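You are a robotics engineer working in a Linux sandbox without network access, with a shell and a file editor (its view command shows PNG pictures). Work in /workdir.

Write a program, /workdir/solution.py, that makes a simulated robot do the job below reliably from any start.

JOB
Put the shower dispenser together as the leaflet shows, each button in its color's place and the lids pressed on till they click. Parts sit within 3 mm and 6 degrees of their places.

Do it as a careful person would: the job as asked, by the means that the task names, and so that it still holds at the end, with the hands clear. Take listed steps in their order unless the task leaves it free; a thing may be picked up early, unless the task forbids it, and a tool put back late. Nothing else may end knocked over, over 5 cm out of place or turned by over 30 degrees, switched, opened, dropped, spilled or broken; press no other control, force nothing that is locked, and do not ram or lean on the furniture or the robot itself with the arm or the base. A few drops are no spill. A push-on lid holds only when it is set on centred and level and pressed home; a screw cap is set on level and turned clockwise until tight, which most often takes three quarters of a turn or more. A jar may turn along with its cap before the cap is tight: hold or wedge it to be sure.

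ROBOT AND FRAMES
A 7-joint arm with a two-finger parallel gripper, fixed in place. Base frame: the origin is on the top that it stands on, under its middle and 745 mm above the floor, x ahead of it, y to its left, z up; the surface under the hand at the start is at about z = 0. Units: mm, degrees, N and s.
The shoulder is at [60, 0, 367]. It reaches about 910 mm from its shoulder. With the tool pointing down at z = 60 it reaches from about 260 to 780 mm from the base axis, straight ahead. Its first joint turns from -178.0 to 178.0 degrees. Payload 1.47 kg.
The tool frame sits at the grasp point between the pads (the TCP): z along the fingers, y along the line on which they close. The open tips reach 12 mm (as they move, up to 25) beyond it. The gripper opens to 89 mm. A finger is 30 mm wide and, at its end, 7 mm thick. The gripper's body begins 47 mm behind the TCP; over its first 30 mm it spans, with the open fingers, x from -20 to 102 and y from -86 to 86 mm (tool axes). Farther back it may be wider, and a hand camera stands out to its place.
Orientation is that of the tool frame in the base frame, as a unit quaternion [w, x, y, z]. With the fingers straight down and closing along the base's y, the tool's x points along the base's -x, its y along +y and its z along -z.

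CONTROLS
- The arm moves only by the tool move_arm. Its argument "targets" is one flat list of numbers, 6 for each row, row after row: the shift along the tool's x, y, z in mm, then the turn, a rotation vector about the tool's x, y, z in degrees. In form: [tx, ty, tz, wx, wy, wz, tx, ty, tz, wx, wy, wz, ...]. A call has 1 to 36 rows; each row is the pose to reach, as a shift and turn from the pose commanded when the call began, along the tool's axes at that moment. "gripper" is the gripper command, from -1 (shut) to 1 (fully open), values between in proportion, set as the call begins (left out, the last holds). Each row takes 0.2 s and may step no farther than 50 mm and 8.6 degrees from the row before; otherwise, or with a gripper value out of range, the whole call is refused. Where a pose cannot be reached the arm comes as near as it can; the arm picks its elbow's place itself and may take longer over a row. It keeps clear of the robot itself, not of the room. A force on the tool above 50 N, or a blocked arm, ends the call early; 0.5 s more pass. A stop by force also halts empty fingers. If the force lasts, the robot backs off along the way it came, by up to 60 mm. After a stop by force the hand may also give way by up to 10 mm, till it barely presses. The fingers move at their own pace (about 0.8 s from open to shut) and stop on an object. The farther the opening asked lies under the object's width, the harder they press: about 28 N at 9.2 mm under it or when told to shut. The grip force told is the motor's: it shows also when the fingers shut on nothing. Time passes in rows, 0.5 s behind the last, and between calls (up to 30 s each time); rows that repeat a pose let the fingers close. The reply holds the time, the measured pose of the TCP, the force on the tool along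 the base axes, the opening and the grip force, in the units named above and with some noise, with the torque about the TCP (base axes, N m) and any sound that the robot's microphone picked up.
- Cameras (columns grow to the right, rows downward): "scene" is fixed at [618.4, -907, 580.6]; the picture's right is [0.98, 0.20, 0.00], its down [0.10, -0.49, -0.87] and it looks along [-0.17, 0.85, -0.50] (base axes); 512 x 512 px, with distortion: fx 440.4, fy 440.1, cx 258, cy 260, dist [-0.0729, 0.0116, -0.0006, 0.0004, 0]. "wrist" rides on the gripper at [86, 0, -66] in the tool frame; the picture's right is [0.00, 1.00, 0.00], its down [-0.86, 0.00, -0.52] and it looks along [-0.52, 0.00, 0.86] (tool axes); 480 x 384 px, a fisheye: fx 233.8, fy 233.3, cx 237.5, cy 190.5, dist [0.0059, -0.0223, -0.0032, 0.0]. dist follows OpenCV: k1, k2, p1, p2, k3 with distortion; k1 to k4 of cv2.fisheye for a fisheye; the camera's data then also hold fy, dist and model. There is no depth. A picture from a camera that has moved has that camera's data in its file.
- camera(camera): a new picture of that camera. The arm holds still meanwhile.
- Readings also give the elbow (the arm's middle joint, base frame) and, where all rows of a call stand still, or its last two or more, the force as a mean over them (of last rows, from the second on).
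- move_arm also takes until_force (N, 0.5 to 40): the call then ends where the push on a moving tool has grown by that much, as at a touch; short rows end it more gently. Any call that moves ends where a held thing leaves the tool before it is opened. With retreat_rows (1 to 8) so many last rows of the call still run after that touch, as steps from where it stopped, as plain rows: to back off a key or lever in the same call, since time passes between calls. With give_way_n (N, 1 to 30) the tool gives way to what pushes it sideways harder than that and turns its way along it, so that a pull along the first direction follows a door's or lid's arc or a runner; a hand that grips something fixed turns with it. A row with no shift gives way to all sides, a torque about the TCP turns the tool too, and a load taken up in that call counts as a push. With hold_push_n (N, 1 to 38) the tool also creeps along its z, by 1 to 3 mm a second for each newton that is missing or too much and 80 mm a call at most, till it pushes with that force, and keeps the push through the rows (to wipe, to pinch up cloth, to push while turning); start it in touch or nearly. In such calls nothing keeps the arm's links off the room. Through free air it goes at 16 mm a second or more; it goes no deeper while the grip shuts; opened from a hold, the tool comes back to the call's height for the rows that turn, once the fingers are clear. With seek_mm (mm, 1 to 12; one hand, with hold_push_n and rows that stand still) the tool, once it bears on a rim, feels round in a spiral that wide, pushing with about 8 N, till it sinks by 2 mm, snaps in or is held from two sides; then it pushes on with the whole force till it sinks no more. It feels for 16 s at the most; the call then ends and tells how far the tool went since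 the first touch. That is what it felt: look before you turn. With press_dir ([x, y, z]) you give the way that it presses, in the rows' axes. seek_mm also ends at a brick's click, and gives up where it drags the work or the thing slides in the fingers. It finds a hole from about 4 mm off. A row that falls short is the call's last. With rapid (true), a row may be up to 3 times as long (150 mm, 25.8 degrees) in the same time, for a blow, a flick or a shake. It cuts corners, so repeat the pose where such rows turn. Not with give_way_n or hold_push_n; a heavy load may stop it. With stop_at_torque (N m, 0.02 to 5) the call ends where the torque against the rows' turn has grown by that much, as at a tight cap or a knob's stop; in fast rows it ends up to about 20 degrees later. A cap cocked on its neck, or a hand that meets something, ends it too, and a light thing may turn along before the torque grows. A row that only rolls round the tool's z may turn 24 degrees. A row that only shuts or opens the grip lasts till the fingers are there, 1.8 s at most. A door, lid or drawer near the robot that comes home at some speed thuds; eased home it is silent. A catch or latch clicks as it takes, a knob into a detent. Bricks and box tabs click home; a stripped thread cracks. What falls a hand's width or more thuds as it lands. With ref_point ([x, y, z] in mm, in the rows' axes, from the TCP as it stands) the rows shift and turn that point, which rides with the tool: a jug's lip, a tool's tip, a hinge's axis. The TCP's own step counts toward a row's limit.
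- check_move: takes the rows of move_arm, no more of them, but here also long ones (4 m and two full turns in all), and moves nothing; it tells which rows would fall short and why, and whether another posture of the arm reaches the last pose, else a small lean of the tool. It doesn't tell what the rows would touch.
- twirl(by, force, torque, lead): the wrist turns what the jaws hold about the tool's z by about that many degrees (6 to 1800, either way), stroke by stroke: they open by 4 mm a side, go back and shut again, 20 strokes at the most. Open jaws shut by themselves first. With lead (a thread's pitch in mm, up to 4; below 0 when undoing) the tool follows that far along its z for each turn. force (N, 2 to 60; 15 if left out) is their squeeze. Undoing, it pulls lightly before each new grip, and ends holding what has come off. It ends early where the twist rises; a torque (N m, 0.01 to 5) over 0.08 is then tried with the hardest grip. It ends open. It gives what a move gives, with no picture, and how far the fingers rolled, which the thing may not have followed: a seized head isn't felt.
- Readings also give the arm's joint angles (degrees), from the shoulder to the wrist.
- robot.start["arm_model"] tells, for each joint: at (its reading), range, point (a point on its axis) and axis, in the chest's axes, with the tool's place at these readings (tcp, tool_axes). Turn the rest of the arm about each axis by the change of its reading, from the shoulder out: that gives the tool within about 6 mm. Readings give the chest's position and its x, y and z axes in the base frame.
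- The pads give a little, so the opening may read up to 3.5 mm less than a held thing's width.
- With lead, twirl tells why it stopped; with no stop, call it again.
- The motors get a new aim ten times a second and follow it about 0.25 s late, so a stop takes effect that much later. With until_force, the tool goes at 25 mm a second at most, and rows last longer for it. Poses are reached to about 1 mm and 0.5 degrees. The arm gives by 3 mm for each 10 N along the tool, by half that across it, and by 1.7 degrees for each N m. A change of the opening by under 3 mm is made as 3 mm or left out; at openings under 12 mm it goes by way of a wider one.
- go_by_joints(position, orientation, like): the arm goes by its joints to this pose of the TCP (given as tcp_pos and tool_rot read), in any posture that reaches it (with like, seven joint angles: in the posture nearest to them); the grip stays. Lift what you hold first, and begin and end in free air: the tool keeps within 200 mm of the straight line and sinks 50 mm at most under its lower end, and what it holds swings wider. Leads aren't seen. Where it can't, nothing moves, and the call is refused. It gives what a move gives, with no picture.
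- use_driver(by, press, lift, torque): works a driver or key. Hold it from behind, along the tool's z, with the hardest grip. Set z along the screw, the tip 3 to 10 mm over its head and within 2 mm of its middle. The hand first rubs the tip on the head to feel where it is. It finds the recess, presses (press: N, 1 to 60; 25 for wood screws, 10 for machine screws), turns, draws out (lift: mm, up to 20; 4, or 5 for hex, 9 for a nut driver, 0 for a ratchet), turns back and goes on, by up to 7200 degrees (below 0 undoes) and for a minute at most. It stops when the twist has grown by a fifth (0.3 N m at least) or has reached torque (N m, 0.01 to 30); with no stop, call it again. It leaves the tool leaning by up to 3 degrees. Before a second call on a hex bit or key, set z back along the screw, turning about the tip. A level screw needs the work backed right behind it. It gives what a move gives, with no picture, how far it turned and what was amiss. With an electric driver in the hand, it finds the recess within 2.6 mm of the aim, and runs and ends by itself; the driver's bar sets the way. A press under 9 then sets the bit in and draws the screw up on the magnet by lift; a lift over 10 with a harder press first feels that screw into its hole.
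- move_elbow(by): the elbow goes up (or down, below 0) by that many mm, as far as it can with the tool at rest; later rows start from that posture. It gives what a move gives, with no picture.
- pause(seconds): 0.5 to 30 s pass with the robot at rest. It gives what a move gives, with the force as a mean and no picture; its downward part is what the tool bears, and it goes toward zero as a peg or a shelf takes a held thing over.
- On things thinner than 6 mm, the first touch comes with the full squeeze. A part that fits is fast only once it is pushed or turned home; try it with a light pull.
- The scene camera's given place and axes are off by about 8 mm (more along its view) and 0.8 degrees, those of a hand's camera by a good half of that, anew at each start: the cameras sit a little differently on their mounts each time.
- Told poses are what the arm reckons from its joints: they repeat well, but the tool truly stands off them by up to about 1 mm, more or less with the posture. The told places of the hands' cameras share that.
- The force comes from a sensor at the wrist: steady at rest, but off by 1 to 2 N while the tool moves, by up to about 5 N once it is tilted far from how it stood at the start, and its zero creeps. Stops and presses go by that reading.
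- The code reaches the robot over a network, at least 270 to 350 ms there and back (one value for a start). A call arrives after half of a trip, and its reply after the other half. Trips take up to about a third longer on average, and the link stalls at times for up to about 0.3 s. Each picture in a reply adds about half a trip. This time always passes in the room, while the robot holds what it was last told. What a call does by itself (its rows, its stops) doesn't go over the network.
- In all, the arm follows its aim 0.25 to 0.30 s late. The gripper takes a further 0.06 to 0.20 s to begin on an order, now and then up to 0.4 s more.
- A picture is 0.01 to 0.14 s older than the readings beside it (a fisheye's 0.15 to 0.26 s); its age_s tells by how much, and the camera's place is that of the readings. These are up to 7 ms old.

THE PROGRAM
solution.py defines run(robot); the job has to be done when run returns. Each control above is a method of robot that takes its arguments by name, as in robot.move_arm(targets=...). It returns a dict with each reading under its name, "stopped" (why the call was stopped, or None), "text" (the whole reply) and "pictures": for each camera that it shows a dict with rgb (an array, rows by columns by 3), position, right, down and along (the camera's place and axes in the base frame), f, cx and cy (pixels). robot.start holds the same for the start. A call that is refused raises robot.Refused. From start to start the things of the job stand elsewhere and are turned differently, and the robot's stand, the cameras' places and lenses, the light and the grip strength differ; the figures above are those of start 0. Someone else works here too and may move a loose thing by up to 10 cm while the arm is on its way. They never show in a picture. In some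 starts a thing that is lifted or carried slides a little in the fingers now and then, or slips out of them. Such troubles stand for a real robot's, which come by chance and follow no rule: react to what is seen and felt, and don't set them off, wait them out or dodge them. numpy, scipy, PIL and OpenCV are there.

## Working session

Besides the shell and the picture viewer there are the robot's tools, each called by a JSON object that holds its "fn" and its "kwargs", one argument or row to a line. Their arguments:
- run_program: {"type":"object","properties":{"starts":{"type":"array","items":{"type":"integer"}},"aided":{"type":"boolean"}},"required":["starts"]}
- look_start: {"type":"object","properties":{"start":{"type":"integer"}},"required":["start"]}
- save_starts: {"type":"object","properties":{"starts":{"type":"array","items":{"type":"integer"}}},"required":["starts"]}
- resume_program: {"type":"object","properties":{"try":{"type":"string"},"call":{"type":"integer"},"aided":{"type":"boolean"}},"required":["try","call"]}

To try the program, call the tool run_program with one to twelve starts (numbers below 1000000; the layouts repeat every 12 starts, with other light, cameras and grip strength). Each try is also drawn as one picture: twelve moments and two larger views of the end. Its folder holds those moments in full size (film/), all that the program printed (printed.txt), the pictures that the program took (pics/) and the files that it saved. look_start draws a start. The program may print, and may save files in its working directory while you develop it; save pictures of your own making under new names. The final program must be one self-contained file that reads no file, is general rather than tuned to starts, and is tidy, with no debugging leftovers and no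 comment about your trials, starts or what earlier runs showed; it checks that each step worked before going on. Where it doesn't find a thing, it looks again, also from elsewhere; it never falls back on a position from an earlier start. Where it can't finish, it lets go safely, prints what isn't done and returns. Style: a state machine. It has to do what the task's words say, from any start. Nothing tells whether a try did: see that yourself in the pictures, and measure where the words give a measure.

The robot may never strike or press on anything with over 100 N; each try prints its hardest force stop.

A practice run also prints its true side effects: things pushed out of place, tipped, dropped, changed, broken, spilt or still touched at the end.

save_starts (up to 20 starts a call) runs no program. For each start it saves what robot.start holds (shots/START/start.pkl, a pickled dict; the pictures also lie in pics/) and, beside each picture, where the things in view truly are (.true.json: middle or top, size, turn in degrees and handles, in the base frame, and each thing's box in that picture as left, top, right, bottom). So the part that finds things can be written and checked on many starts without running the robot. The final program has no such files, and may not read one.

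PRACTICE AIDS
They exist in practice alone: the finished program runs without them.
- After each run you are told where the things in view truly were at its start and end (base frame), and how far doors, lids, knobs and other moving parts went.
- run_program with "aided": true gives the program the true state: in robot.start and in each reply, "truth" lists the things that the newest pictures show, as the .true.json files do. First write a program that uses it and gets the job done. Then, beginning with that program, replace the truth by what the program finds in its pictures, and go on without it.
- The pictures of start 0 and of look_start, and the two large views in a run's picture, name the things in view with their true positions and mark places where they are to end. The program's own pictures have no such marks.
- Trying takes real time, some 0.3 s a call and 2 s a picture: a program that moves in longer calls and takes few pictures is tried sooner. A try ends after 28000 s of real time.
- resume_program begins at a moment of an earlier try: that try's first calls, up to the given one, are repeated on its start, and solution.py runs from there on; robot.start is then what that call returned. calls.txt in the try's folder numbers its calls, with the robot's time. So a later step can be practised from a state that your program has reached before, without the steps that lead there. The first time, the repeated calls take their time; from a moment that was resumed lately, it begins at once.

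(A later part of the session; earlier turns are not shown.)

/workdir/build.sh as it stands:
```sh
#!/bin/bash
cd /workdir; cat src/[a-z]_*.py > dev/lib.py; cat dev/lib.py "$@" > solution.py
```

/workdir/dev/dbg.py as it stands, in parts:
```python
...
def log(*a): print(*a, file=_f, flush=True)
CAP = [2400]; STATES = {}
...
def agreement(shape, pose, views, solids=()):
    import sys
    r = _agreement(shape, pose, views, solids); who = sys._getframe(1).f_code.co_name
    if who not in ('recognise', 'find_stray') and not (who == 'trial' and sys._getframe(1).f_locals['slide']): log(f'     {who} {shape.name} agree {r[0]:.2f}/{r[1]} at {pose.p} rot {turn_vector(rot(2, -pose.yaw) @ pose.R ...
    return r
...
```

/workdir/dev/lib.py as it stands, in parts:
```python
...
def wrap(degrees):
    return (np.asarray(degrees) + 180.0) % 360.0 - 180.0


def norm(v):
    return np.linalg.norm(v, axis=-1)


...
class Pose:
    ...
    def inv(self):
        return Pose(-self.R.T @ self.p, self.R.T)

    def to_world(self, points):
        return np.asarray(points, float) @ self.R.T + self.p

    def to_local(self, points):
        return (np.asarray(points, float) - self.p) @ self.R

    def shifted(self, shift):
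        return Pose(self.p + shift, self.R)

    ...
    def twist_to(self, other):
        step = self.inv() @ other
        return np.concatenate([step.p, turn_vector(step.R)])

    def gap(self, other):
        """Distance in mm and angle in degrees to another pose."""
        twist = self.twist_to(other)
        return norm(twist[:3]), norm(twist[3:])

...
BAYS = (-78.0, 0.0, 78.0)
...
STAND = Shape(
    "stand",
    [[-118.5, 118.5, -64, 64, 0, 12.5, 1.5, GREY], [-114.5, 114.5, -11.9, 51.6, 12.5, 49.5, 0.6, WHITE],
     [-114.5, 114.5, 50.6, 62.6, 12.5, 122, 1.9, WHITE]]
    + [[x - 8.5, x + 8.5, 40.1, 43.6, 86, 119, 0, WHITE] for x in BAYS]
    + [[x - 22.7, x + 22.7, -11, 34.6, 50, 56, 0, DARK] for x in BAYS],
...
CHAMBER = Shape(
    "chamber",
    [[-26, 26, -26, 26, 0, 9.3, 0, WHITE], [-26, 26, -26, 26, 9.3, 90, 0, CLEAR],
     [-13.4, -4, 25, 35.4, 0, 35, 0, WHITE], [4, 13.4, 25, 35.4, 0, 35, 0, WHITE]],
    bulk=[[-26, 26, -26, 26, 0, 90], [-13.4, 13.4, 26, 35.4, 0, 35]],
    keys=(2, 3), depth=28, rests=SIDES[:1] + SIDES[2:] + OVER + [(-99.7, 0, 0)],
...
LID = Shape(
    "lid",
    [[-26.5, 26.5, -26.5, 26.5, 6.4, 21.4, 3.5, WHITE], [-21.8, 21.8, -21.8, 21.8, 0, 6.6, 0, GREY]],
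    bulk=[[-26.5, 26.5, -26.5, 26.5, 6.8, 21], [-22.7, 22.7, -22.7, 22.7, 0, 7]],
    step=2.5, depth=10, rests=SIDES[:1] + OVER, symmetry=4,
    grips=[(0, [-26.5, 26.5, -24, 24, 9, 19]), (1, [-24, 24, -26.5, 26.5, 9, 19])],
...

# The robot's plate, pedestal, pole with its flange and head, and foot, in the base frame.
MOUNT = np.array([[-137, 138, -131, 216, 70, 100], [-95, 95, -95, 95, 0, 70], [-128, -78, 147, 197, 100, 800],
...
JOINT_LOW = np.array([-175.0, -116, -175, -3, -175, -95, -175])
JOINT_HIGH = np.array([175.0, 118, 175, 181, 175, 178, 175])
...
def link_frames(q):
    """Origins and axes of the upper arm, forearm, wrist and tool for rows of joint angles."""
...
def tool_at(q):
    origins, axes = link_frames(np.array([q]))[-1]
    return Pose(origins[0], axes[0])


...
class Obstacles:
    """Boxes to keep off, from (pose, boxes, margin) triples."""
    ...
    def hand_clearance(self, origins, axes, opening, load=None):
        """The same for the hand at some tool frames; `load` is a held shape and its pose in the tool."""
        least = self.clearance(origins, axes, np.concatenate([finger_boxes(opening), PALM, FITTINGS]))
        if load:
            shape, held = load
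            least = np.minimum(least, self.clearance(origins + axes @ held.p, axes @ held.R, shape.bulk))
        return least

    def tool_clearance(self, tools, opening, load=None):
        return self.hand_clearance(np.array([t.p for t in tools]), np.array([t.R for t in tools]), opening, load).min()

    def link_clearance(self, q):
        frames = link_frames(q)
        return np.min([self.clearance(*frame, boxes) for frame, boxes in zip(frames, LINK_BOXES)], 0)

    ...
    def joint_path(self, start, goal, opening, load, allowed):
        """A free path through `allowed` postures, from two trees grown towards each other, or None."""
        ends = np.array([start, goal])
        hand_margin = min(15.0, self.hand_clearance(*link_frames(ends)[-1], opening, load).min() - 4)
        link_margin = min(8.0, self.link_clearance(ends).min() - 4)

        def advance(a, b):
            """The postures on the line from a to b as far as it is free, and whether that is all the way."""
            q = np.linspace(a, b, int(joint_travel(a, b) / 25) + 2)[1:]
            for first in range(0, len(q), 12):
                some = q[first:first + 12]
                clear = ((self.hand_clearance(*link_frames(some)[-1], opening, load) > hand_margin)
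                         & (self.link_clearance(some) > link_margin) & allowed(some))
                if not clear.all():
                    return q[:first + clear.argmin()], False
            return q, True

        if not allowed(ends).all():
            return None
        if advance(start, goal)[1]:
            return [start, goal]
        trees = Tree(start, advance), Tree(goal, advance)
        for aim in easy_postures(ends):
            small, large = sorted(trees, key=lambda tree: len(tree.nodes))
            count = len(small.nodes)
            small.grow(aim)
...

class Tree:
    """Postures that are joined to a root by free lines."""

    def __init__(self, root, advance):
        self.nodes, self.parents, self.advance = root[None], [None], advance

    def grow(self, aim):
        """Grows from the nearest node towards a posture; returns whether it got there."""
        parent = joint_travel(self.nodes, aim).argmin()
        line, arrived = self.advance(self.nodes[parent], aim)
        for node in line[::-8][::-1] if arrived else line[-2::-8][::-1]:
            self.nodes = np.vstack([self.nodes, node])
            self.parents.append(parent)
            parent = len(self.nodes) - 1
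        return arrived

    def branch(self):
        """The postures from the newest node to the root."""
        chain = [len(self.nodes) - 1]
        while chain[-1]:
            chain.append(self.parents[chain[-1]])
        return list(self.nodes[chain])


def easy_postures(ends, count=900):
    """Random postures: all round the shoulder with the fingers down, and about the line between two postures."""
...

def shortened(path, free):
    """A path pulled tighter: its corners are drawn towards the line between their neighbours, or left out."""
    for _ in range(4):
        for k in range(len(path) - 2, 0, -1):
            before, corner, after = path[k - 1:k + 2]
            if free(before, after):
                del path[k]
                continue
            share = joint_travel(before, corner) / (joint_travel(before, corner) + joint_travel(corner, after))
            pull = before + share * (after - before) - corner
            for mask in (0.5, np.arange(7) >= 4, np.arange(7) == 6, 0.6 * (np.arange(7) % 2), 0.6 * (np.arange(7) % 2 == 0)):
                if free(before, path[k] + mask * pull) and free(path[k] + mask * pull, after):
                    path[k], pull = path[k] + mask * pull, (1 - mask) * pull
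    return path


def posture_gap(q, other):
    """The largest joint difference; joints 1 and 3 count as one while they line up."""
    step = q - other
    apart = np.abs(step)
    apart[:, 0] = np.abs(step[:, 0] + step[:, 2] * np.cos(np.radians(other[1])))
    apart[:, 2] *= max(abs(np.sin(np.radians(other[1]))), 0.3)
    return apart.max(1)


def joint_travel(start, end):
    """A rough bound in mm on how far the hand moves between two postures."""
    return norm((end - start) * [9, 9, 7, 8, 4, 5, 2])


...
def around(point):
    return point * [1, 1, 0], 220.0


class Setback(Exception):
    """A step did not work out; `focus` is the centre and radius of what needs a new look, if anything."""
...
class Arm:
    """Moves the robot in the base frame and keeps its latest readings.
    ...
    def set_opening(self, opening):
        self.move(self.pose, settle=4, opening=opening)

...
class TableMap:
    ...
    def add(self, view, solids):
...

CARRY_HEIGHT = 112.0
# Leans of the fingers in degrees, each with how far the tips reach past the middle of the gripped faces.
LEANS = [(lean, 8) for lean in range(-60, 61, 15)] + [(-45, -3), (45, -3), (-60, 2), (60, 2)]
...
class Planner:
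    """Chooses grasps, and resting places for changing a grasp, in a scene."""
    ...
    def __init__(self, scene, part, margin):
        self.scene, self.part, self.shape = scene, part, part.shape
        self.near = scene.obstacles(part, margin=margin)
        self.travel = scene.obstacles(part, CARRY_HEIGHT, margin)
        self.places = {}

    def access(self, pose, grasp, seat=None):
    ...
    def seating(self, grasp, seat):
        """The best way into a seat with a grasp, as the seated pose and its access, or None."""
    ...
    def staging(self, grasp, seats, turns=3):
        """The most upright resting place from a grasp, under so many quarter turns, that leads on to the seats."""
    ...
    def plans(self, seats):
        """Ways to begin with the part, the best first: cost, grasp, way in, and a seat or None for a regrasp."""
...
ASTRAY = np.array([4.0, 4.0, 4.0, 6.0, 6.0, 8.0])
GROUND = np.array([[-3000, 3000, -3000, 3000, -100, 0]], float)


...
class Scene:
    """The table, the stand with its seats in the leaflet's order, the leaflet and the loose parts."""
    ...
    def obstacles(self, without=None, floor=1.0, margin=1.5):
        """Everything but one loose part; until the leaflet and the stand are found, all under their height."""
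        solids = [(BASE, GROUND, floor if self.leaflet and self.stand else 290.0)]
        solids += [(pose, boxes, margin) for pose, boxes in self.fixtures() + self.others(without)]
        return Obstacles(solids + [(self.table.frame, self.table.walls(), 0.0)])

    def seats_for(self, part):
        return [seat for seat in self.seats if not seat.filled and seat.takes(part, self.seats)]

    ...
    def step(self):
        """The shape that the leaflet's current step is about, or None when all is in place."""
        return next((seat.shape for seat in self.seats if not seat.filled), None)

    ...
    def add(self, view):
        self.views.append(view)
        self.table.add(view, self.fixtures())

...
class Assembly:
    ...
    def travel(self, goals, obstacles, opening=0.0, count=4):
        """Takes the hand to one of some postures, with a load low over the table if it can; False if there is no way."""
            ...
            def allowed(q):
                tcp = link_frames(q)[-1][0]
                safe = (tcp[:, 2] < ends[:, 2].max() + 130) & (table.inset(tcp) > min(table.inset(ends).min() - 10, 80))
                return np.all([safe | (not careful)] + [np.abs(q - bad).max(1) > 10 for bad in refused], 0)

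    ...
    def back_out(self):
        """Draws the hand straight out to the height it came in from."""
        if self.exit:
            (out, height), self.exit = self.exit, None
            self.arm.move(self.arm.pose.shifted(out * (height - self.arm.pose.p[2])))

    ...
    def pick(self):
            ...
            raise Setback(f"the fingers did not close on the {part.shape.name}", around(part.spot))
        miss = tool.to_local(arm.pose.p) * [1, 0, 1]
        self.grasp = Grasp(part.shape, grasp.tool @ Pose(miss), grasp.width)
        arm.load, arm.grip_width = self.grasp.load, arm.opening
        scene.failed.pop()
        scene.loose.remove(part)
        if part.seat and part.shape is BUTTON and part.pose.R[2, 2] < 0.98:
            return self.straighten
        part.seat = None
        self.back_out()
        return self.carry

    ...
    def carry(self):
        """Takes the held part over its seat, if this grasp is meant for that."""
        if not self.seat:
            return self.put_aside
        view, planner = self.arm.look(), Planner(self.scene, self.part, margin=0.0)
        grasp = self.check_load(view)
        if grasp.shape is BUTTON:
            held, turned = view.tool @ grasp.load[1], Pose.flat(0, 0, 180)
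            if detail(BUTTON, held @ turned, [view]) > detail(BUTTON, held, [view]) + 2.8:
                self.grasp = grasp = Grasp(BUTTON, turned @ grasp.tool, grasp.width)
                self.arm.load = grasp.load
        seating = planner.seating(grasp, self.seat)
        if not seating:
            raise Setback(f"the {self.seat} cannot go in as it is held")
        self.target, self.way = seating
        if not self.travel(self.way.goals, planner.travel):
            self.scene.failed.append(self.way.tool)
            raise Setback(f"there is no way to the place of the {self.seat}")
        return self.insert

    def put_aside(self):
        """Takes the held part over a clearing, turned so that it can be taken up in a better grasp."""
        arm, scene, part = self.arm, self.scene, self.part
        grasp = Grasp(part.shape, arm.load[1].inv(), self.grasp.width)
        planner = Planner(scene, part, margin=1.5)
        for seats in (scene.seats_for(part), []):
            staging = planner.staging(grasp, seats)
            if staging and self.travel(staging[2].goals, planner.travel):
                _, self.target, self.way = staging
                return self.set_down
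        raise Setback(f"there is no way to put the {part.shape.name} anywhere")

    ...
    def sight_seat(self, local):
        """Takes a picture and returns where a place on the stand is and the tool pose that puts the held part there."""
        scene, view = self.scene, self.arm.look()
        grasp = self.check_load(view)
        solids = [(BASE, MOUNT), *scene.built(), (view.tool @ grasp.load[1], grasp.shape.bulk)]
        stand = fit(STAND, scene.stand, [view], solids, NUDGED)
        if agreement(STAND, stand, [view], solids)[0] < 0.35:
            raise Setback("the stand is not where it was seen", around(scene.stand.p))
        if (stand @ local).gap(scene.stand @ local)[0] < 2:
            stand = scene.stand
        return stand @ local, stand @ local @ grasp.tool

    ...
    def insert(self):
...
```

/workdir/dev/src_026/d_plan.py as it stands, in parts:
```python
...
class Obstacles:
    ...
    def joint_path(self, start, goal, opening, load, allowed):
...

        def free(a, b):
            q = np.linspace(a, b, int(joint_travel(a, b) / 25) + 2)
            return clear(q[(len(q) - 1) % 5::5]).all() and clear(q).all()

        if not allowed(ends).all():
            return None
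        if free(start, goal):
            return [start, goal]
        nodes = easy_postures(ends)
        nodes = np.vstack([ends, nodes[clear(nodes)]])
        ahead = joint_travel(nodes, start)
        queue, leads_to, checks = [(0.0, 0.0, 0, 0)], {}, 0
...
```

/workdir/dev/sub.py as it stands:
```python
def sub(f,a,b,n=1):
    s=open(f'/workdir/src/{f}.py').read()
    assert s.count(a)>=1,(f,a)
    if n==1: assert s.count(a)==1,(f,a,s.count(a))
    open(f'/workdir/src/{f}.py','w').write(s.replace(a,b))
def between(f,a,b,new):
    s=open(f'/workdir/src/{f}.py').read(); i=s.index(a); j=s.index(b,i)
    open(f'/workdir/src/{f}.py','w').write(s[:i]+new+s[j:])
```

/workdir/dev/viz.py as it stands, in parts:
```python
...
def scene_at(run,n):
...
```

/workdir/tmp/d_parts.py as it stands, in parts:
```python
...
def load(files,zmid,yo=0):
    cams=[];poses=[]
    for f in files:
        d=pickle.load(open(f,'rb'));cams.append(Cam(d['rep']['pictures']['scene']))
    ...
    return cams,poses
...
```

```bash
cd /workdir; export OMP_NUM_THREADS=1; cat src/a_geom.py | sed -n 1,113p | grep -n "def \|^class\|^import\|^from"; python - <<'E'
import sys; sys.path.insert(0,'dev')
from sub import *
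sub('d_plan','''        """A free path through `allowed` postures, from two trees grown towards each other, or None."""
''','''        """A free path through `allowed` postures, from two trees grown towards each other, or None.

        With a load it keeps low, so that a part that slips does not fall far."""
''')
between('d_plan','        if not allowed(ends).all():','class Tree:','''        def free(a, b):
            return advance(a, b)[1]

        if not allowed(ends).all():
            return None
        path = [start, goal] if free(start, goal) else grown(ends, advance)
        path = path and shortened(path, free)
        return sunk(path, free) if path and load else path


''')
sub('d_plan','''def shortened(path, free):''','''def grown(ends, advance):
    """A path on which two trees from two postures meet, or None."""
    trees = [Tree(end, advance) for end in ends]
    for aim in easy_postures(ends):
        small, large = sorted(trees, key=lambda tree: len(tree.nodes))
        count = len(small.nodes)
        small.grow(aim)
        if len(small.nodes) > count and large.grow(small.nodes[-1]):
            return trees[0].branch()[::-1] + trees[1].branch()[1:]
    return None


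def shortened(path, free):''')
sub('d_plan','''def posture_gap(q, other):''','''def lowered(q, drop):
    """A posture near by that holds the tool lower, or the same posture if there is none."""
    goal, low = tool_at(q).shifted(-drop * Z), q
    for _ in range(4):
        tool = tool_at(low)
        J = np.array([tool.twist_to(tool_at(low + step)) for step in np.eye(7)]).T
        low = low + np.linalg.pinv(J, 1e-3) @ tool.twist_to(goal)
    within = (low > JOINT_LOW + 4).all() and (low < JOINT_HIGH - 4).all() and low[3] > 27
    return low if within and np.abs(low - q).max() < 25 and max(tool_at(low).gap(goal)) < 5 else q


def sunk(path, free):
    """A path that is drawn down wherever there is room under it."""
    nodes = [path[0]]
    for start, end in zip(path, path[1:]):
        tcp = link_frames(np.linspace(start, end, 9))[-1][0]
        nodes += list(np.linspace(start, end, int(norm(np.diff(tcp, axis=0)).sum() / 110) + 2)[1:])
    for drop in (50, 50, 50, 25, 25, 12):
        for k in range(1, len(nodes) - 1):
            low = lowered(nodes[k], drop)
            if free(nodes[k - 1], low) and free(low, nodes[k + 1]):
                nodes[k] = low
    for k in range(len(nodes) - 2, 0, -1):
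        before, node, after = nodes[k - 1:k + 2]
        if tool_at((before + after) / 2).p[2] < tool_at(node).p[2] + 20 and free(before, after):
            del nodes[k]
    return nodes


def posture_gap(q, other):''')
sub('i_grasp','''CARRY_HEIGHT = 112.0
''','''# Heights that clear the loose parts wherever they may have been moved to: all of them, and the lids.
CARRY_HEIGHT, LOW_CARRY_HEIGHT = 112.0, 45.0
''')
sub('i_grasp','''        self.places = {}
''','''        chambers = sum(seat.shape is CHAMBER and not seat.filled for seat in scene.seats) - (part.shape is CHAMBER)
        self.carrying = self.travel if chambers else scene.obstacles(part, LOW_CARRY_HEIGHT, margin)
        self.places = {}
''')
sub('k_job','''        if not self.travel(self.way.goals, planner.travel):
            self.scene.failed''','''        if not self.travel(self.way.goals, planner.carrying):
            self.scene.failed''')
sub('k_job','self.travel(staging[2].goals, planner.travel)','self.travel(staging[2].goals, planner.carrying)')
sub('k_job','''        part.seat = None
        self.back_out()
''','''        (out, height), carrying = self.exit, Planner(scene, part, margin=1.5).carrying
        low = arm.pose.shifted(out * (height - arm.pose.p[2] - CARRY_HEIGHT + LOW_CARRY_HEIGHT + 2))
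        if not part.seat and carrying.tool_clearance([low], arm.opening, arm.load) > 7:
            self.exit = out, low.p[2]
        part.seat = None
        self.back_out()
''')
E
./build.sh dev/dbg.py; cat > dev/t61.py <<'E'
from viz import *
import lib,sys
class Fake: 
    pass
tot={}
for run in sys.argv[1:]:
    St=pickle.load(open(f'runs/{run}/states.pkl','rb')); seen=set()
    for n in St:
        sc=scene_at(run,n); step=sc.step()
        parts=[p for p in sc.loose if p.shape is step and p.examined]
        key=sum(s.filled for s in sc.seats)
        if not parts or key in seen: continue
        seen.add(key); part=parts[0]; pl=Planner(sc,part,1.5); plans=[p for p in pl.plans(sc.seats_for(part)) if p[3]]
        if not plans: continue
        _,g,way,seat=plans[0]; _,way2=pl.seating(g,seat)
        res=[]
        for mode in (0,1):
            q=way.goals[0][0]; obs=pl.travel
            if mode and pl.carrying is not pl.travel:
                obs=pl.carrying; q=lowered(lowered(q,33),32)
            goals=sorted(way2.goals,key=lambda goal: goal[1]+joint_travel(q,goal[0])/600); ends=np.array([tool_at(q).p,way2.hover.p])
            keep=lib.sunk
            if not mode: lib.sunk=lambda p,f:p
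            t=time.time(); path=obs.joint_path(q,goals[0][0],g.width,g.load,lambda q:link_frames(q)[-1][0][:,2]<ends[:,2].max()+130); t=time.time()-t
            lib.sunk=keep
            if not path: res.append('none'); continue
            Q=np.vstack([np.linspace(a,b,20) for a,b in zip(path,path[1:])]); T=[tool_at(x) for x in Q]
            h=np.array([(x@g.load[1]).to_world(step.corners)[:,2].min() for x in T]); ds=np.r_[0,norm(np.diff([x.p for x in T],axis=0))]
            res.append(f'legs {len(path)-1} len {ds.sum():4.0f} mean {h@ds/ds.sum():3.0f} max {h.max():3.0f} {t:.1f}s')
            tot.setdefault((step.name,mode),[]).append((len(path)-1,ds.sum(),h@ds/ds.sum(),ds[h>170].sum(),t))
        if step in(CHAMBER,LID): print(run[9:],key,step.name,' | '.join(res))
for k in sorted(tot): print(k,np.mean(tot[k],0))
E
python dev/t61.py 034_start44 034_start49 032_start39 034_start50
```

```text
1:import functools
2:import itertools
3:import re
5:import cv2
6:import numpy as np
7:from scipy.spatial import cKDTree
8:from scipy.spatial.transform import Rotation
15:def rot(axis, degrees):
27:def turn(vector):
31:def turn_vector(R):
35:def wrap(degrees):
39:def norm(v):
43:def unit(v):
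47:class Pose:
50:    def __init__(self, p=(0, 0, 0), R=np.eye(3)):
55:    def flat(x, y, yaw, z=0.0):
58:    def __matmul__(self, other):
61:    def inv(self):
64:    def to_world(self, points):
67:    def to_local(self, points):
70:    def shifted(self, shift):
73:    def nudged(self, twist):
77:    def twist_to(self, other):
81:    def gap(self, other):
87:    def yaw(self):
91:def box_distance(points, boxes):
98:def sight_blocked(points, eye, boxes, grow):
108:def box_corners(box):
112:def grid(*axes):
44 6 chamber legs 1 len  151 mean 152 max 185 0.0s | legs 2 len  154 mean 141 max 185 0.0s
44 7 chamber legs 1 len  279 mean 173 max 193 0.0s | legs 2 len  272 mean 156 max 187 0.1s
44 8 chamber legs 3 len  773 mean 240 max 322 0.2s | legs 5 len  768 mean  97 max 185 0.6s
49 6 chamber legs 1 len  256 mean 171 max 188 0.0s | legs 2 len  255 mean 145 max 185 0.1s
49 7 chamber legs 1 len  294 mean 161 max 185 0.0s | legs 2 len  302 mean 136 max 185 0.1s
49 8 chamber legs 2 len  608 mean 169 max 185 0.1s | legs 3 len  653 mean 113 max 185 0.3s
49 9 lid legs 2 len  259 mean 155 max 215 0.1s | legs 3 len  262 mean 133 max 215 0.3s
49 10 lid legs 2 len  228 mean 171 max 215 0.1s | legs 4 len  291 mean 129 max 215 0.2s
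49 11 lid legs 2 len  423 mean 194 max 217 0.2s | legs 3 len  402 mean 157 max 215 0.3s
39 6 chamber legs 1 len  254 mean 155 max 185 0.0s | legs 2 len  263 mean 137 max 185 0.1s
39 7 chamber legs 1 len  274 mean 176 max 194 0.0s | legs 3 len  272 mean 168 max 194 0.1s
39 8 chamber legs 2 len  876 mean 226 max 326 0.3s | legs 6 len 1100 mean 133 max 269 0.6s
39 9 lid legs 3 len  232 mean 158 max 215 0.2s | legs 5 len  523 mean  97 max 215 0.4s
39 10 lid legs 1 len  397 mean 206 max 233 0.0s | legs 3 len  437 mean 127 max 215 0.1s
50 6 chamber legs 1 len  162 mean 155 max 185 0.0s | legs 2 len  167 mean 144 max 185 0.0s
50 7 chamber legs 1 len  327 mean 190 max 214 0.0s | legs 2 len  306 mean 146 max 185 0.1s
50 8 chamber legs 2 len  378 mean 162 max 185 0.1s | legs 3 len  403 mean  93 max 185 0.2s
50 9 lid legs 2 len  234 mean 173 max 215 0.1s | legs 2 len  276 mean 148 max 215 0.2s
50 10 lid legs 2 len  499 mean 179 max 223 0.2s | legs 5 len  474 mean 123 max 215 0.5s
50 11 lid legs 1 len  373 mean 218 max 263 0.0s | legs 4 len  377 mean 125 max 218 0.1s
('button', 0) [  2.17 590.12 142.14 121.02   0.2 ]
('button', 1) [  3.67 563.66 132.86  55.01   0.42]
('chamber', 0) [  1.42 385.95 177.56 257.4    0.07]
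('chamber', 1) [  2.83 409.41 134.    90.64   0.19]
('lid', 0) [  1.88 330.66 181.63 226.8    0.12]
('lid', 1) [  3.62 380.22 129.68 127.95   0.27]
('pump', 0) [  2.2  441.36 142.82  96.54   0.18]
('pump', 1) [  3.5  459.96 135.86  65.02   0.38]
```

```bash
cd /workdir; export OMP_NUM_THREADS=1; python - <<'E'
import sys; sys.path.insert(0,'dev')
from sub import *
between('d_plan','        def advance(a, b):','class Tree:','''        def advance(a, b, obstacles=self):
            """The postures on the line from a to b as far as it is free, and whether that is all the way."""
            q = np.linspace(a, b, int(joint_travel(a, b) / 25) + 2)[1:]
            for first in range(0, len(q), 12):
                some = q[first:first + 12]
                clear = ((obstacles.hand_clearance(*link_frames(some)[-1], opening, load) > hand_margin)
                         & (obstacles.link_clearance(some) > link_margin) & allowed(some))
                if not clear.all():
                    return q[:first + clear.argmin()], False
            return q, True

        if not allowed(ends).all():
            return None
        path = [start, goal] if advance(start, goal)[1] else grown(ends, advance)
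        path = path and shortened(path, lambda a, b: advance(a, b)[1])
        if path and load:
            wide = Obstacles((pose, boxes, margin + 20 * (boxes is not GROUND)) for pose, boxes, margin in self.solids)
            path = sunk(path, lambda a, b: advance(a, b, wide)[1])
        return path


''')
sub('d_plan','''        if tool_at((before + after) / 2).p[2] < tool_at(node).p[2] + 20 and free(before, after):
''','''        straight = joint_travel(before, node) + joint_travel(node, after) < joint_travel(before, after) + 0.01
        if straight or tool_at((before + after) / 2).p[2] < tool_at(node).p[2] + 20 and free(before, after):
''')
sub('j_scene','''GROUND = np.array([[-3000, 3000, -3000, 3000, -100, 0]], float)
''','')
sub('b_shapes','''# The robot's plate''','''GROUND = np.array([[-3000, 3000, -3000, 3000, -100, 0]], float)
# The robot's plate''')
E
./build.sh dev/dbg.py; python dev/t61.py 034_start44 034_start49 032_start39 034_start50 | tail -22; cat src/f_table.py
```

```text
49 9 lid legs 2 len  208 mean 168 max 215 0.2s | legs 2 len  250 mean 153 max 215 0.3s
49 10 lid legs 2 len  269 mean 170 max 215 0.2s | legs 3 len  378 mean 124 max 215 0.3s
49 11 lid legs 2 len  864 mean 172 max 215 0.4s | legs 2 len  471 mean 127 max 215 0.4s
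39 6 chamber legs 1 len  254 mean 155 max 185 0.0s | legs 2 len  259 mean 143 max 185 0.1s
39 7 chamber legs 1 len  274 mean 176 max 194 0.0s | legs 1 len  274 mean 176 max 194 0.1s
39 8 chamber legs 2 len  890 mean 233 max 336 0.3s | legs 4 len 1078 mean 139 max 274 0.6s
39 9 lid legs 2 len  401 mean 148 max 215 0.2s | legs 2 len  277 mean 152 max 215 0.3s
39 10 lid legs 1 len  397 mean 206 max 233 0.0s | legs 3 len  442 mean 163 max 224 0.1s
50 6 chamber legs 1 len  162 mean 155 max 185 0.0s | legs 1 len  162 mean 155 max 185 0.0s
50 7 chamber legs 1 len  327 mean 190 max 214 0.0s | legs 2 len  303 mean 152 max 185 0.1s
50 8 chamber legs 2 len  378 mean 141 max 185 0.1s | legs 1 len  388 mean 108 max 185 0.3s
50 9 lid legs 2 len  231 mean 172 max 215 0.1s | legs 4 len  649 mean 121 max 215 0.3s
50 10 lid legs 2 len  394 mean 166 max 215 0.2s | legs 5 len  624 mean 113 max 215 0.4s
50 11 lid legs 1 len  373 mean 218 max 263 0.0s | legs 4 len  377 mean 132 max 220 0.1s
('button', 0) [  2.17 516.97 135.61  21.29   0.26]
('button', 1) [  2.92 524.17 134.82  31.99   0.38]
('chamber', 0) [  1.33 388.11 174.55 231.07   0.07]
('chamber', 1) [  2.08 408.73 147.69 167.04   0.2 ]
('lid', 0) [  1.75 392.2  177.46 225.32   0.16]
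('lid', 1) [  3.12 433.69 135.64 149.25   0.28]
('pump', 0) [  2.4  450.98 138.6   90.03   0.21]
('pump', 1) [  2.9  514.34 142.01 112.03   0.39]


# ---------------------------------------------------------------- the table top

BASE = Pose()
SURVEY_HEIGHT = 470.0


class TableMap:
    """Where the wooden top lies and where things stand on it, gathered from several pictures."""

    CELL, HALF = 5.0, 1100.0

    def __init__(self):
        axis = np.arange(-self.HALF, self.HALF + 1, self.CELL)
        self.shape = (len(axis), len(axis))
        self.points = grid(axis, axis, [2.0])
        self.wood = np.zeros(len(self.points), bool)
        self.open = np.zeros(len(self.points), bool)
        self.frame, self.half = BASE, np.zeros(2)
        self.forget()

    def forget(self):
        """Drops what is known of the things on the top."""
        self.covered = np.ones(len(self.points), np.float32)
        self.looks = np.zeros(len(self.points))

    def add(self, view, solids):
        slant = norm(self.points[:, :2] - view.eye[:2]) / view.eye[2]
        cells = np.flatnonzero(slant < (2.2 if view.fisheye else 5.0))
        cells = cells[view.sees(self.points[cells], solids)]
        self.wood[cells] |= view.sample(view.foreign, self.points[cells]) < 0.3
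        self.open[cells] |= view.sample(view.unlike_wall, self.points[cells]) > 0.5
        if view.fisheye:
            cells = cells[slant[cells] < 1.2]
            foreign = view.sample(cv2.dilate(view.foreign, np.ones((3, 3))), self.points[cells])
            self.covered[cells] = np.minimum(self.covered[cells], foreign)
            self.looks[cells] += 1
        self._outline()

    def _outline(self):
        wood = cv2.morphologyEx(self.wood.reshape(self.shape).astype(np.uint8), cv2.MORPH_OPEN, np.ones((7, 7)))
        _, labels = cv2.connectedComponents(cv2.dilate(wood, np.ones((9, 9))))
        labels = labels.ravel() * wood.ravel()
        near = labels[(norm(self.points) < 700) & (labels > 0)]
        if not len(near):
            return
        top = self.points[labels == np.bincount(near).argmax(), :2]
        _, _, angle = cv2.minAreaRect(top.astype(np.float32))
        local = top @ rot(2, angle)[:2, :2]
        low, high = np.percentile(local, [0.3, 99.7], axis=0)
        self.frame = Pose.flat(0, 0, angle) @ Pose((*(low + high) / 2, 0))
        self.half = (high - low) / 2

    def match(self, inside, outside, free):
        """The pose at which the box `inside` lies best on covered, `free` cells and the box `outside` on wood."""
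        known = (self.looks > 0) & (self.inset(self.points) > 0)
        covered = np.where(known, np.where(free, 2 * self.covered - 1, -1), 0).astype(np.float32).reshape(self.shape)
        wood = np.where(known, 1 - self.covered, 0).astype(np.float32).reshape(self.shape)
        axis = np.arange(-280, 281, self.CELL)
        offsets, best = grid(axis, axis, [1.0]), (-np.inf, None)
        for yaw in range(0, 360, 3):
            core, rim = (box_distance(offsets @ rot(2, yaw), np.array([[*box, 0, 2.0]])) < 0 for box in (inside, outside))
            kernels = [(k / k.sum()).astype(np.float32).reshape(len(axis), -1) for k in (core, rim & ~core)]
            score = (cv2.filter2D(covered, -1, kernels[0]) + 0.5 * cv2.filter2D(wood, -1, kernels[1])).ravel()
            if score.max() > best[0]:
                best = score.max(), Pose.flat(*self.points[score.argmax(), :2], yaw)
        return best[1]

    def inset(self, points):
        """How far points lie inside the table's edges."""
        return (self.half - np.abs(self.frame.to_local(points)[..., :2])).min(-1)

    def surround(self):
        """Low boxes all round the top, which hide whatever shows past its edges."""
        (x, y), far = self.half, 3000.0
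        return self.frame, np.array([[x, far, -far, far, -9, 3], [-far, -x, -far, far, -9, 3],
                                     [-far, far, y, far, -9, 3], [-far, far, -far, -y, -9, 3]])

    def walls(self):
        """Boxes beyond the edges: a wall right there, unless the floor or another table was seen past the edge."""
        plate, seen = self.frame.to_local(box_corners(MOUNT[0])), self.frame.to_local(self.points[self.open])
        walls = []
        for axis, sign in itertools.product((0, 1), (-1, 1)):
            beyond = sign * seen[:, axis] - self.half[axis]
            past = (beyond > 100) & (beyond < 200) & (np.abs(seen[:, 1 - axis]) < self.half[1 - axis])
            clear = past.sum() * self.CELL ** 2 > 15000
            if (sign * plate[:, axis]).max() > self.half[axis] - 30:
                limits = [(450 if clear else 280, 2000)]
            else:
                limits = [(50, 290), (170, 2000)] if clear else [(15, 2000)]
            for gap, height in limits:
                box = np.array([-3000.0, 3000, -3000, 3000, -100, height])
                box[2 * axis:2 * axis + 2] = sorted([sign * (self.half[axis] + gap), sign * 3000])
                walls.append(box)
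        return np.array(walls)

    def survey_poses(self, focus, radius, solids):
        """Overhead tool poses with the area in mm^2 that each would show of the top not yet seen twice, best first."""
        wanted = (self.looks < 2) & (self.inset(self.points) > 20) & (norm(self.points - focus) < radius)
        points = self.points[wanted & (norm(self.points - SHOULDER * X) < 920)][::23]
        choices = []
        for bearing, reach in itertools.product(range(0, 360, 15), (260, 330, 450, 600, 720)):
            R = tool_axes(bearing + 180, -31.0 if reach > 400 else -18.0)
            eye = SHOULDER * X + rot(2, bearing) @ X * reach + SURVEY_HEIGHT * Z
            tool = Pose(eye - R @ WRIST_CAMERA.p, R)
            sight = (tool @ WRIST_CAMERA).to_local(points)
            slope = sight[:, :2] / np.maximum(sight[:, 2:], 1)
            slant = norm(points[:, :2] - eye[:2]) / eye[2]
            seen = (slant < 1.0) & (slope[:, 1] > -0.95) & (slope[:, 1] < 0.45)
            for pose, boxes in solids:
                seen[seen] = ~sight_blocked(pose.to_local(points[seen]), pose.to_local(eye), boxes, 3.0)
            if self.inset(eye) > 0:
                choices.append(((1.2 - 0.4 * slant[seen]).sum() * 23 * self.CELL ** 2, tool))
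        return sorted(choices, key=lambda choice: -choice[0])
```

```bash
cd /workdir; export OMP_NUM_THREADS=1; python - <<'E'
import sys; sys.path.insert(0,'dev')
from sub import *
sub('d_plan','''        path = [start, goal] if advance(start, goal)[1] else grown(ends, advance)
        path = path and shortened(path, lambda a, b: advance(a, b)[1])
''','''        path = [start, goal]
        if not advance(start, goal)[1]:
            found = itertools.takewhile(bool, (grown(ends, advance) for _ in range(3 if load else 1)))
            path = min((shortened(way, lambda a, b: advance(a, b)[1]) for way in found),
                       key=lambda way: joint_travel(np.array(way[:-1]), way[1:]).sum(), default=None)
''')
E
./build.sh dev/dbg.py; python dev/t61.py 034_start44 034_start49 032_start39 034_start50 | tail -8; grep -n "stand agree" runs/034_start43/log.txt | cut -c1-120 | head -30; sed -n 296,346p runs/034_start43/log.txt | cut -c1-130
```

```text
('button', 0) [  1.92 490.82 136.15  47.11   0.68]
('button', 1) [  2.58 529.4  138.74  69.79   0.75]
('chamber', 0) [  1.42 386.11 174.18 233.7    0.17]
('chamber', 1) [  2.25 405.92 147.57 151.4    0.27]
('lid', 0) [  1.75 302.06 180.9  196.57   0.35]
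('lid', 1) [  2.5  339.58 147.81 154.43   0.52]
('pump', 0) [  1.9  406.83 139.21  68.77   0.47]
('pump', 1) [  3.   417.69 138.21  50.04   0.66]
17:     find_stand stand agree 0.18/1354 at [193.8 452.4   0. ] rot [ 0. -0.] yaw 84.6
18:     find_stand stand agree 0.76/1526 at [198.  452.4  -0. ] rot [0. 0.] yaw -95.3
29:     calibrate stand agree 0.69/1223 at [198.3 452.    0. ] rot [0. 0.] yaw -95.3
62:     sight_seat stand agree 0.70/233 at [199.5 451.9   0.1] rot [0. 0.] yaw -95.4
67:     sight_seat stand agree 0.66/170 at [199.5 452.2   0.3] rot [0. 0.] yaw -95.4
115:     sight_seat stand agree 0.75/211 at [198.7 451.8  -0.2] rot [0. 0.] yaw -95.4
120:     sight_seat stand agree 0.52/135 at [198.8 450.9  -0. ] rot [0. 0.] yaw -95.3
205:     sight_seat stand agree 0.64/196 at [197.8 450.9  -0.2] rot [0. 0.] yaw -95.3
210:     sight_seat stand agree 0.45/156 at [197.8 451.7   0.4] rot [0. 0.] yaw -95.2
233:     refit_stand stand agree 0.76/685 at [198.6 451.8   0. ] rot [0. 0.] yaw -95.4
270:     sight_seat stand agree 0.67/92 at [199.6 451.9   0.2] rot [0. 0.] yaw -95.4
275:     sight_seat stand agree 0.54/37 at [200.2 452.7   0.1] rot [0. 0.] yaw -95.3
292:     sight_seat stand agree 0.58/36 at [199.9 452.1   0.2] rot [0. 0.] yaw -95.3
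309:     sight_seat stand agree 0.60/39 at [199.8 451.9   0.3] rot [0. 0.] yaw -95.3
326:     sight_seat stand agree 0.56/40 at [199.5 452.2   0.2] rot [0. 0.] yaw -95.5
382:     sight_seat stand agree 0.73/196 at [196.9 451.3   0. ] rot [0. 0.] yaw -95.2
387:     sight_seat stand agree 0.32/149 at [197.9 451.    0.1] rot [0. 0.] yaw -95.0
410:     unmoved stand agree 0.81/903 at [198.9 452.   -0.3] rot [0.1 0.2] yaw -95.4
418:     refit_stand stand agree 0.77/734 at [198.7 451.9   0. ] rot [0. 0.] yaw -95.5
459:     sight_seat stand agree 0.63/130 at [199.2 451.6   0.2] rot [0. 0.] yaw -95.4
464:     sight_seat stand agree 0.46/27 at [199.6 452.5   0.1] rot [0. 0.] yaw -95.3
520:     sight_seat stand agree 0.69/221 at [198.4 452.2   0.4] rot [0. 0.] yaw -95.6
525:     sight_seat stand agree 0.53/198 at [199.3 452.3  -0.1] rot [0. 0.] yaw -95.4
556:     refit_stand stand agree 0.74/591 at [198.8 452.1   0. ] rot [0. 0.] yaw -95.4
594:     sight_seat stand agree 0.81/174 at [198.7 451.8  -0. ] rot [0. 0.] yaw -95.4
599:     sight_seat stand agree 0.82/158 at [199.1 452.1   0.1] rot [0. 0.] yaw -95.5
657:     sight_seat stand agree 0.78/117 at [198.2 451.3  -0. ] rot [0. 0.] yaw -95.4
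662:     sight_seat stand agree 0.77/103 at [198.2 451.   -0.2] rot [0. 0.] yaw -95.3
717:     sight_seat stand agree 0.85/117 at [199.6 452.1  -0.1] rot [0. 0.] yaw -95.4
722:     sight_seat stand agree 0.86/107 at [199.3 452.1  -0.1] rot [0. 0.] yaw -95.4
   #200 352s move_arm  -> [165.2 455.7 111. ] F[ 0.5 -0.3  0.3] w44.2 
   #201 354s move_arm  -> [165.5 455.5 108.8] F[ 0.4 -0.4  0.2] w44.2 
   #202 355s move_arm  -> [165.3 455.5 108. ] F[ 0.4 -0.7  0.2] w44.2 
   #203 356s move_arm  -> [165.2 455.8 106.3] F[ 0.1 -0.6  0.5] w44.2 
   #204 358s move_arm  -> [165.5 455.5 104.3] F[ 0.4 -0.8  0. ] w44.2 
   #205 360s move_arm  -> [165.5 455.7 100.5] F[ 0.2 -0.4  0.4] w44.2 
   #206 361s move_arm  -> [165.8 455.5  97.1] F[ 0.4 -0.7  0. ] w44.2 
   #207 362s move_arm  -> [165.5 455.5  94.5] F[-0.3 -3.   5.5] w44.2 
   #208 364s move_arm  -> [165.2 455.2 114.1] F[ 0.2 -0.3  0.2] w44.2 
   #209 365s move_arm  -> [167.6 455.3 122.6] F[ 0.2 -0.2 -0.2] w44.2 
   #210 look 47 ['sight_seat', 'insert']
     trial button agree 0.68/43 at [163.6 455.9  91.2] rot [-0.1  0. ] yaw -95.4
     held  [-4.4 -0.  31.5] [-14.4   0.   -0. ]
     sight_seat stand agree 0.60/39 at [199.8 451.9   0.3] rot [0. 0.] yaw -95.3
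   #211 367s move_arm  -> [166.6 454.8 113.6] F[ 0.5 -0.5 -0.1] w44.2 
   #212 369s move_arm  -> [166.6 454.8 113.7] F[ 0.4 -0.1  0.1] w44.2 
   #213 370s move_arm  -> [165.7 454.2 112.6] F[ 0.2 -0.2  0. ] w44.2 
   #214 372s move_arm  -> [166.  454.4 111.3] F[ 0.3 -0.5  0.2] w44.2 
   #215 373s move_arm  -> [165.9 454.4 110. ] F[ 0.1 -0.5  0.2] w44.2 
   #216 374s move_arm  -> [166.3 454.5 108.5] F[ 0.3 -0.3  0.3] w44.2 
   #217 376s move_arm  -> [166.3 454.4 106.6] F[ 0.5 -0.3 -0.1] w44.2 
   #218 377s move_arm  -> [166.2 454.3 105.1] F[0.3 0.  0.3] w44.2 
   #219 379s move_arm  -> [166.4 454.6 100.9] F[ 0.2 -0.4  0.4] w44.2 
   #220 380s move_arm  -> [165.9 454.1  96.8] F[ 1.  -0.2 -0.1] w44.2 
   #221 382s move_arm  -> [165.5 454.5  93.9] F[ 0.  -1.1  3. ] w44.2 
   #222 383s move_arm  -> [165.8 454.7 114.8] F[ 0.2 -0.4 -0.2] w44.2 
   #223 384s move_arm  -> [167.8 454.5 122.8] F[ 0.  -0.3  0. ] w44.2 
   #224 look 48 ['sight_seat', 'insert']
     trial button agree 0.70/43 at [164.  455.   91.3] rot [-0.1  0. ] yaw -95.4
     held  [-4.5 -0.  31.5] [-14.4   0.   -0. ]
     sight_seat stand agree 0.56/40 at [199.5 452.2   0.2] rot [0. 0.] yaw -95.5
   #225 386s move_arm  -> [167.7 454.6 114.1] F[ 0.  -0.3 -0.2] w44.2 
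   #226 388s move_arm  -> [167.2 455.4 114.3] F[ 0.2 -0.2  0.1] w44.2 
   #227 389s move_arm  -> [167.2 455.3 112. ] F[ 0.3 -0.5  0. ] w44.2 
   #228 391s move_arm  -> [166.9 455.3 111.3] F[ 0.1 -0.3  0.4] w44.2 
   #229 392s move_arm  -> [167.1 455.4 109. ] F[ 0.1 -0.3 -0.1] w44.2 
   #230 394s move_arm  -> [166.9 455.4 107.9] F[ 0.1 -0.3  0.1] w44.2 
   #231 395s move_arm  -> [167.3 455.3 106.4] F[ 0.2 -0.2  0.3] w44.2 
   #232 397s move_arm  -> [167.1 455.3 105. ] F[ 0.  -0.2  0.1] w44.2 
   #233 398s move_arm  -> [167.4 455.4 100.5] F[ 0.1 -0.4  0. ] w44.2 
   #234 400s move_arm  -> [167.4 455.4  96.7] F[-0.1 -0.3 -0.1] w44.2 
   #235 401s move_arm  -> [167.3 455.   92.8] F[ 0.  -0.1 -0.1] w44.2 
   #236 402s move_arm  -> [167.3 455.5  91.2] F[ 0.4 -0.3  0.1] w44.2 
   #237 404s move_arm  -> [167.3 455.2  89.4] F[ 0.4 -0.4  0.4] w44.2 
   #238 405s move_arm  -> [167.3 455.1  89.4] F[ 0.4 -0.3  0.3] w44.2 
   #239 407s move_arm  -> [167.2 455.1  88.4] F[ 0.1 -0.5  0.8] w44.2 
   #240 408s move_arm  -> [167.2 455.1  88.4] F[ 0.3 -0.3  0.6] w44.2 
ease_back t=408 button middle button
   #241 410s move_arm  -> [168.4 455.   88.8] F[-1.2 -0.3  1.2] w44.2 
   #242 411s move_arm  -> [168.4 455.1  88.7] F[-1.3 -0.5  2.8] w44.2 
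   #243 413s move_arm {'gripper': 0.34983127109111356} -> [167.5 454.8  88. ] F[ 0.3 -0.6  0.4] w60.2 
```

```bash
cd /workdir; python - <<'E'
import sys; sys.path.insert(0,'dev')
from sub import *
sub('k_job','''        if agreement(STAND, stand, [view], solids)[0] < 0.35:''','''        if agreement(STAND, stand, [view], solids)[0] < 0.27:''')
E
cat > dev/tw_drop.py <<'E'
DROP_P = {'pump': 0.25, 'button': 0.25, 'chamber': 0.35, 'lid': 0.6}
def tweak(job):
    CAP[0] = 2600
    follow = Arm.follow; done = set(); rng = np.random.default_rng()
    def f(self, path):
        seat = job.seat
        if not (self.load and seat and seat not in done and max(tool_at(path[-1]).gap(job.way.hover)) < 3 and norm(job.target.p - job.scene.stand.p) < 200 and job.target.p[2] > 45): return follow(self, path)
        done.add(seat)
        if rng.random() > DROP_P[seat.shape.name]: return follow(self, path)
        back = rng.choice([0, rng.uniform(5, 90)], p=[.3, .7]); L = norm(tool_at(path[-1]).p - tool_at(path[-2]).p)
        q = path[-1] + (path[-2] - path[-1]) * min(back / L, .95)
        bad = follow(self, list(path[:-1]) + [q])
        if bad is not None: return bad
        local = job.scene.stand.inv() @ self.pose @ self.load[1]
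        name, self.load = self.load[0].name, None
        log('DROP', seat, 'from', local.p, 'yaw', round(local.yaw))
        self.set_opening(self.opening + 8); self.set_opening(self.opening)
        raise Setback(f"the {name} slipped out of the fingers", around(self.pose.p))
    Arm.follow = f
    rv = Scene.review
    def review(self, views):
        rv(self, views)
        for t in job.robot.truth or []:
            c = self.stand.to_local(np.array(t['centre'], float))
            if t['name'] not in ('leaflet', 'dispenser stand') and abs(c[0]) < 170 and abs(c[1]) < 115:
                ok = t['tilt'] < 3 and min(abs(c[0] - b) for b in BAYS) < 3 and min(abs(c[2] - z) for z in (71, 72, 129, 178)) < 2.5
                if not ok: log('     TRUTH', t['name'], c, 'yaw', round(wrap(t['yaw'] - self.stand.yaw)), 'tilt', t['tilt'])
    Scene.review = review
E
./build.sh dev/dbg.py dev/tw_drop.py
```

```text
(no output)
```

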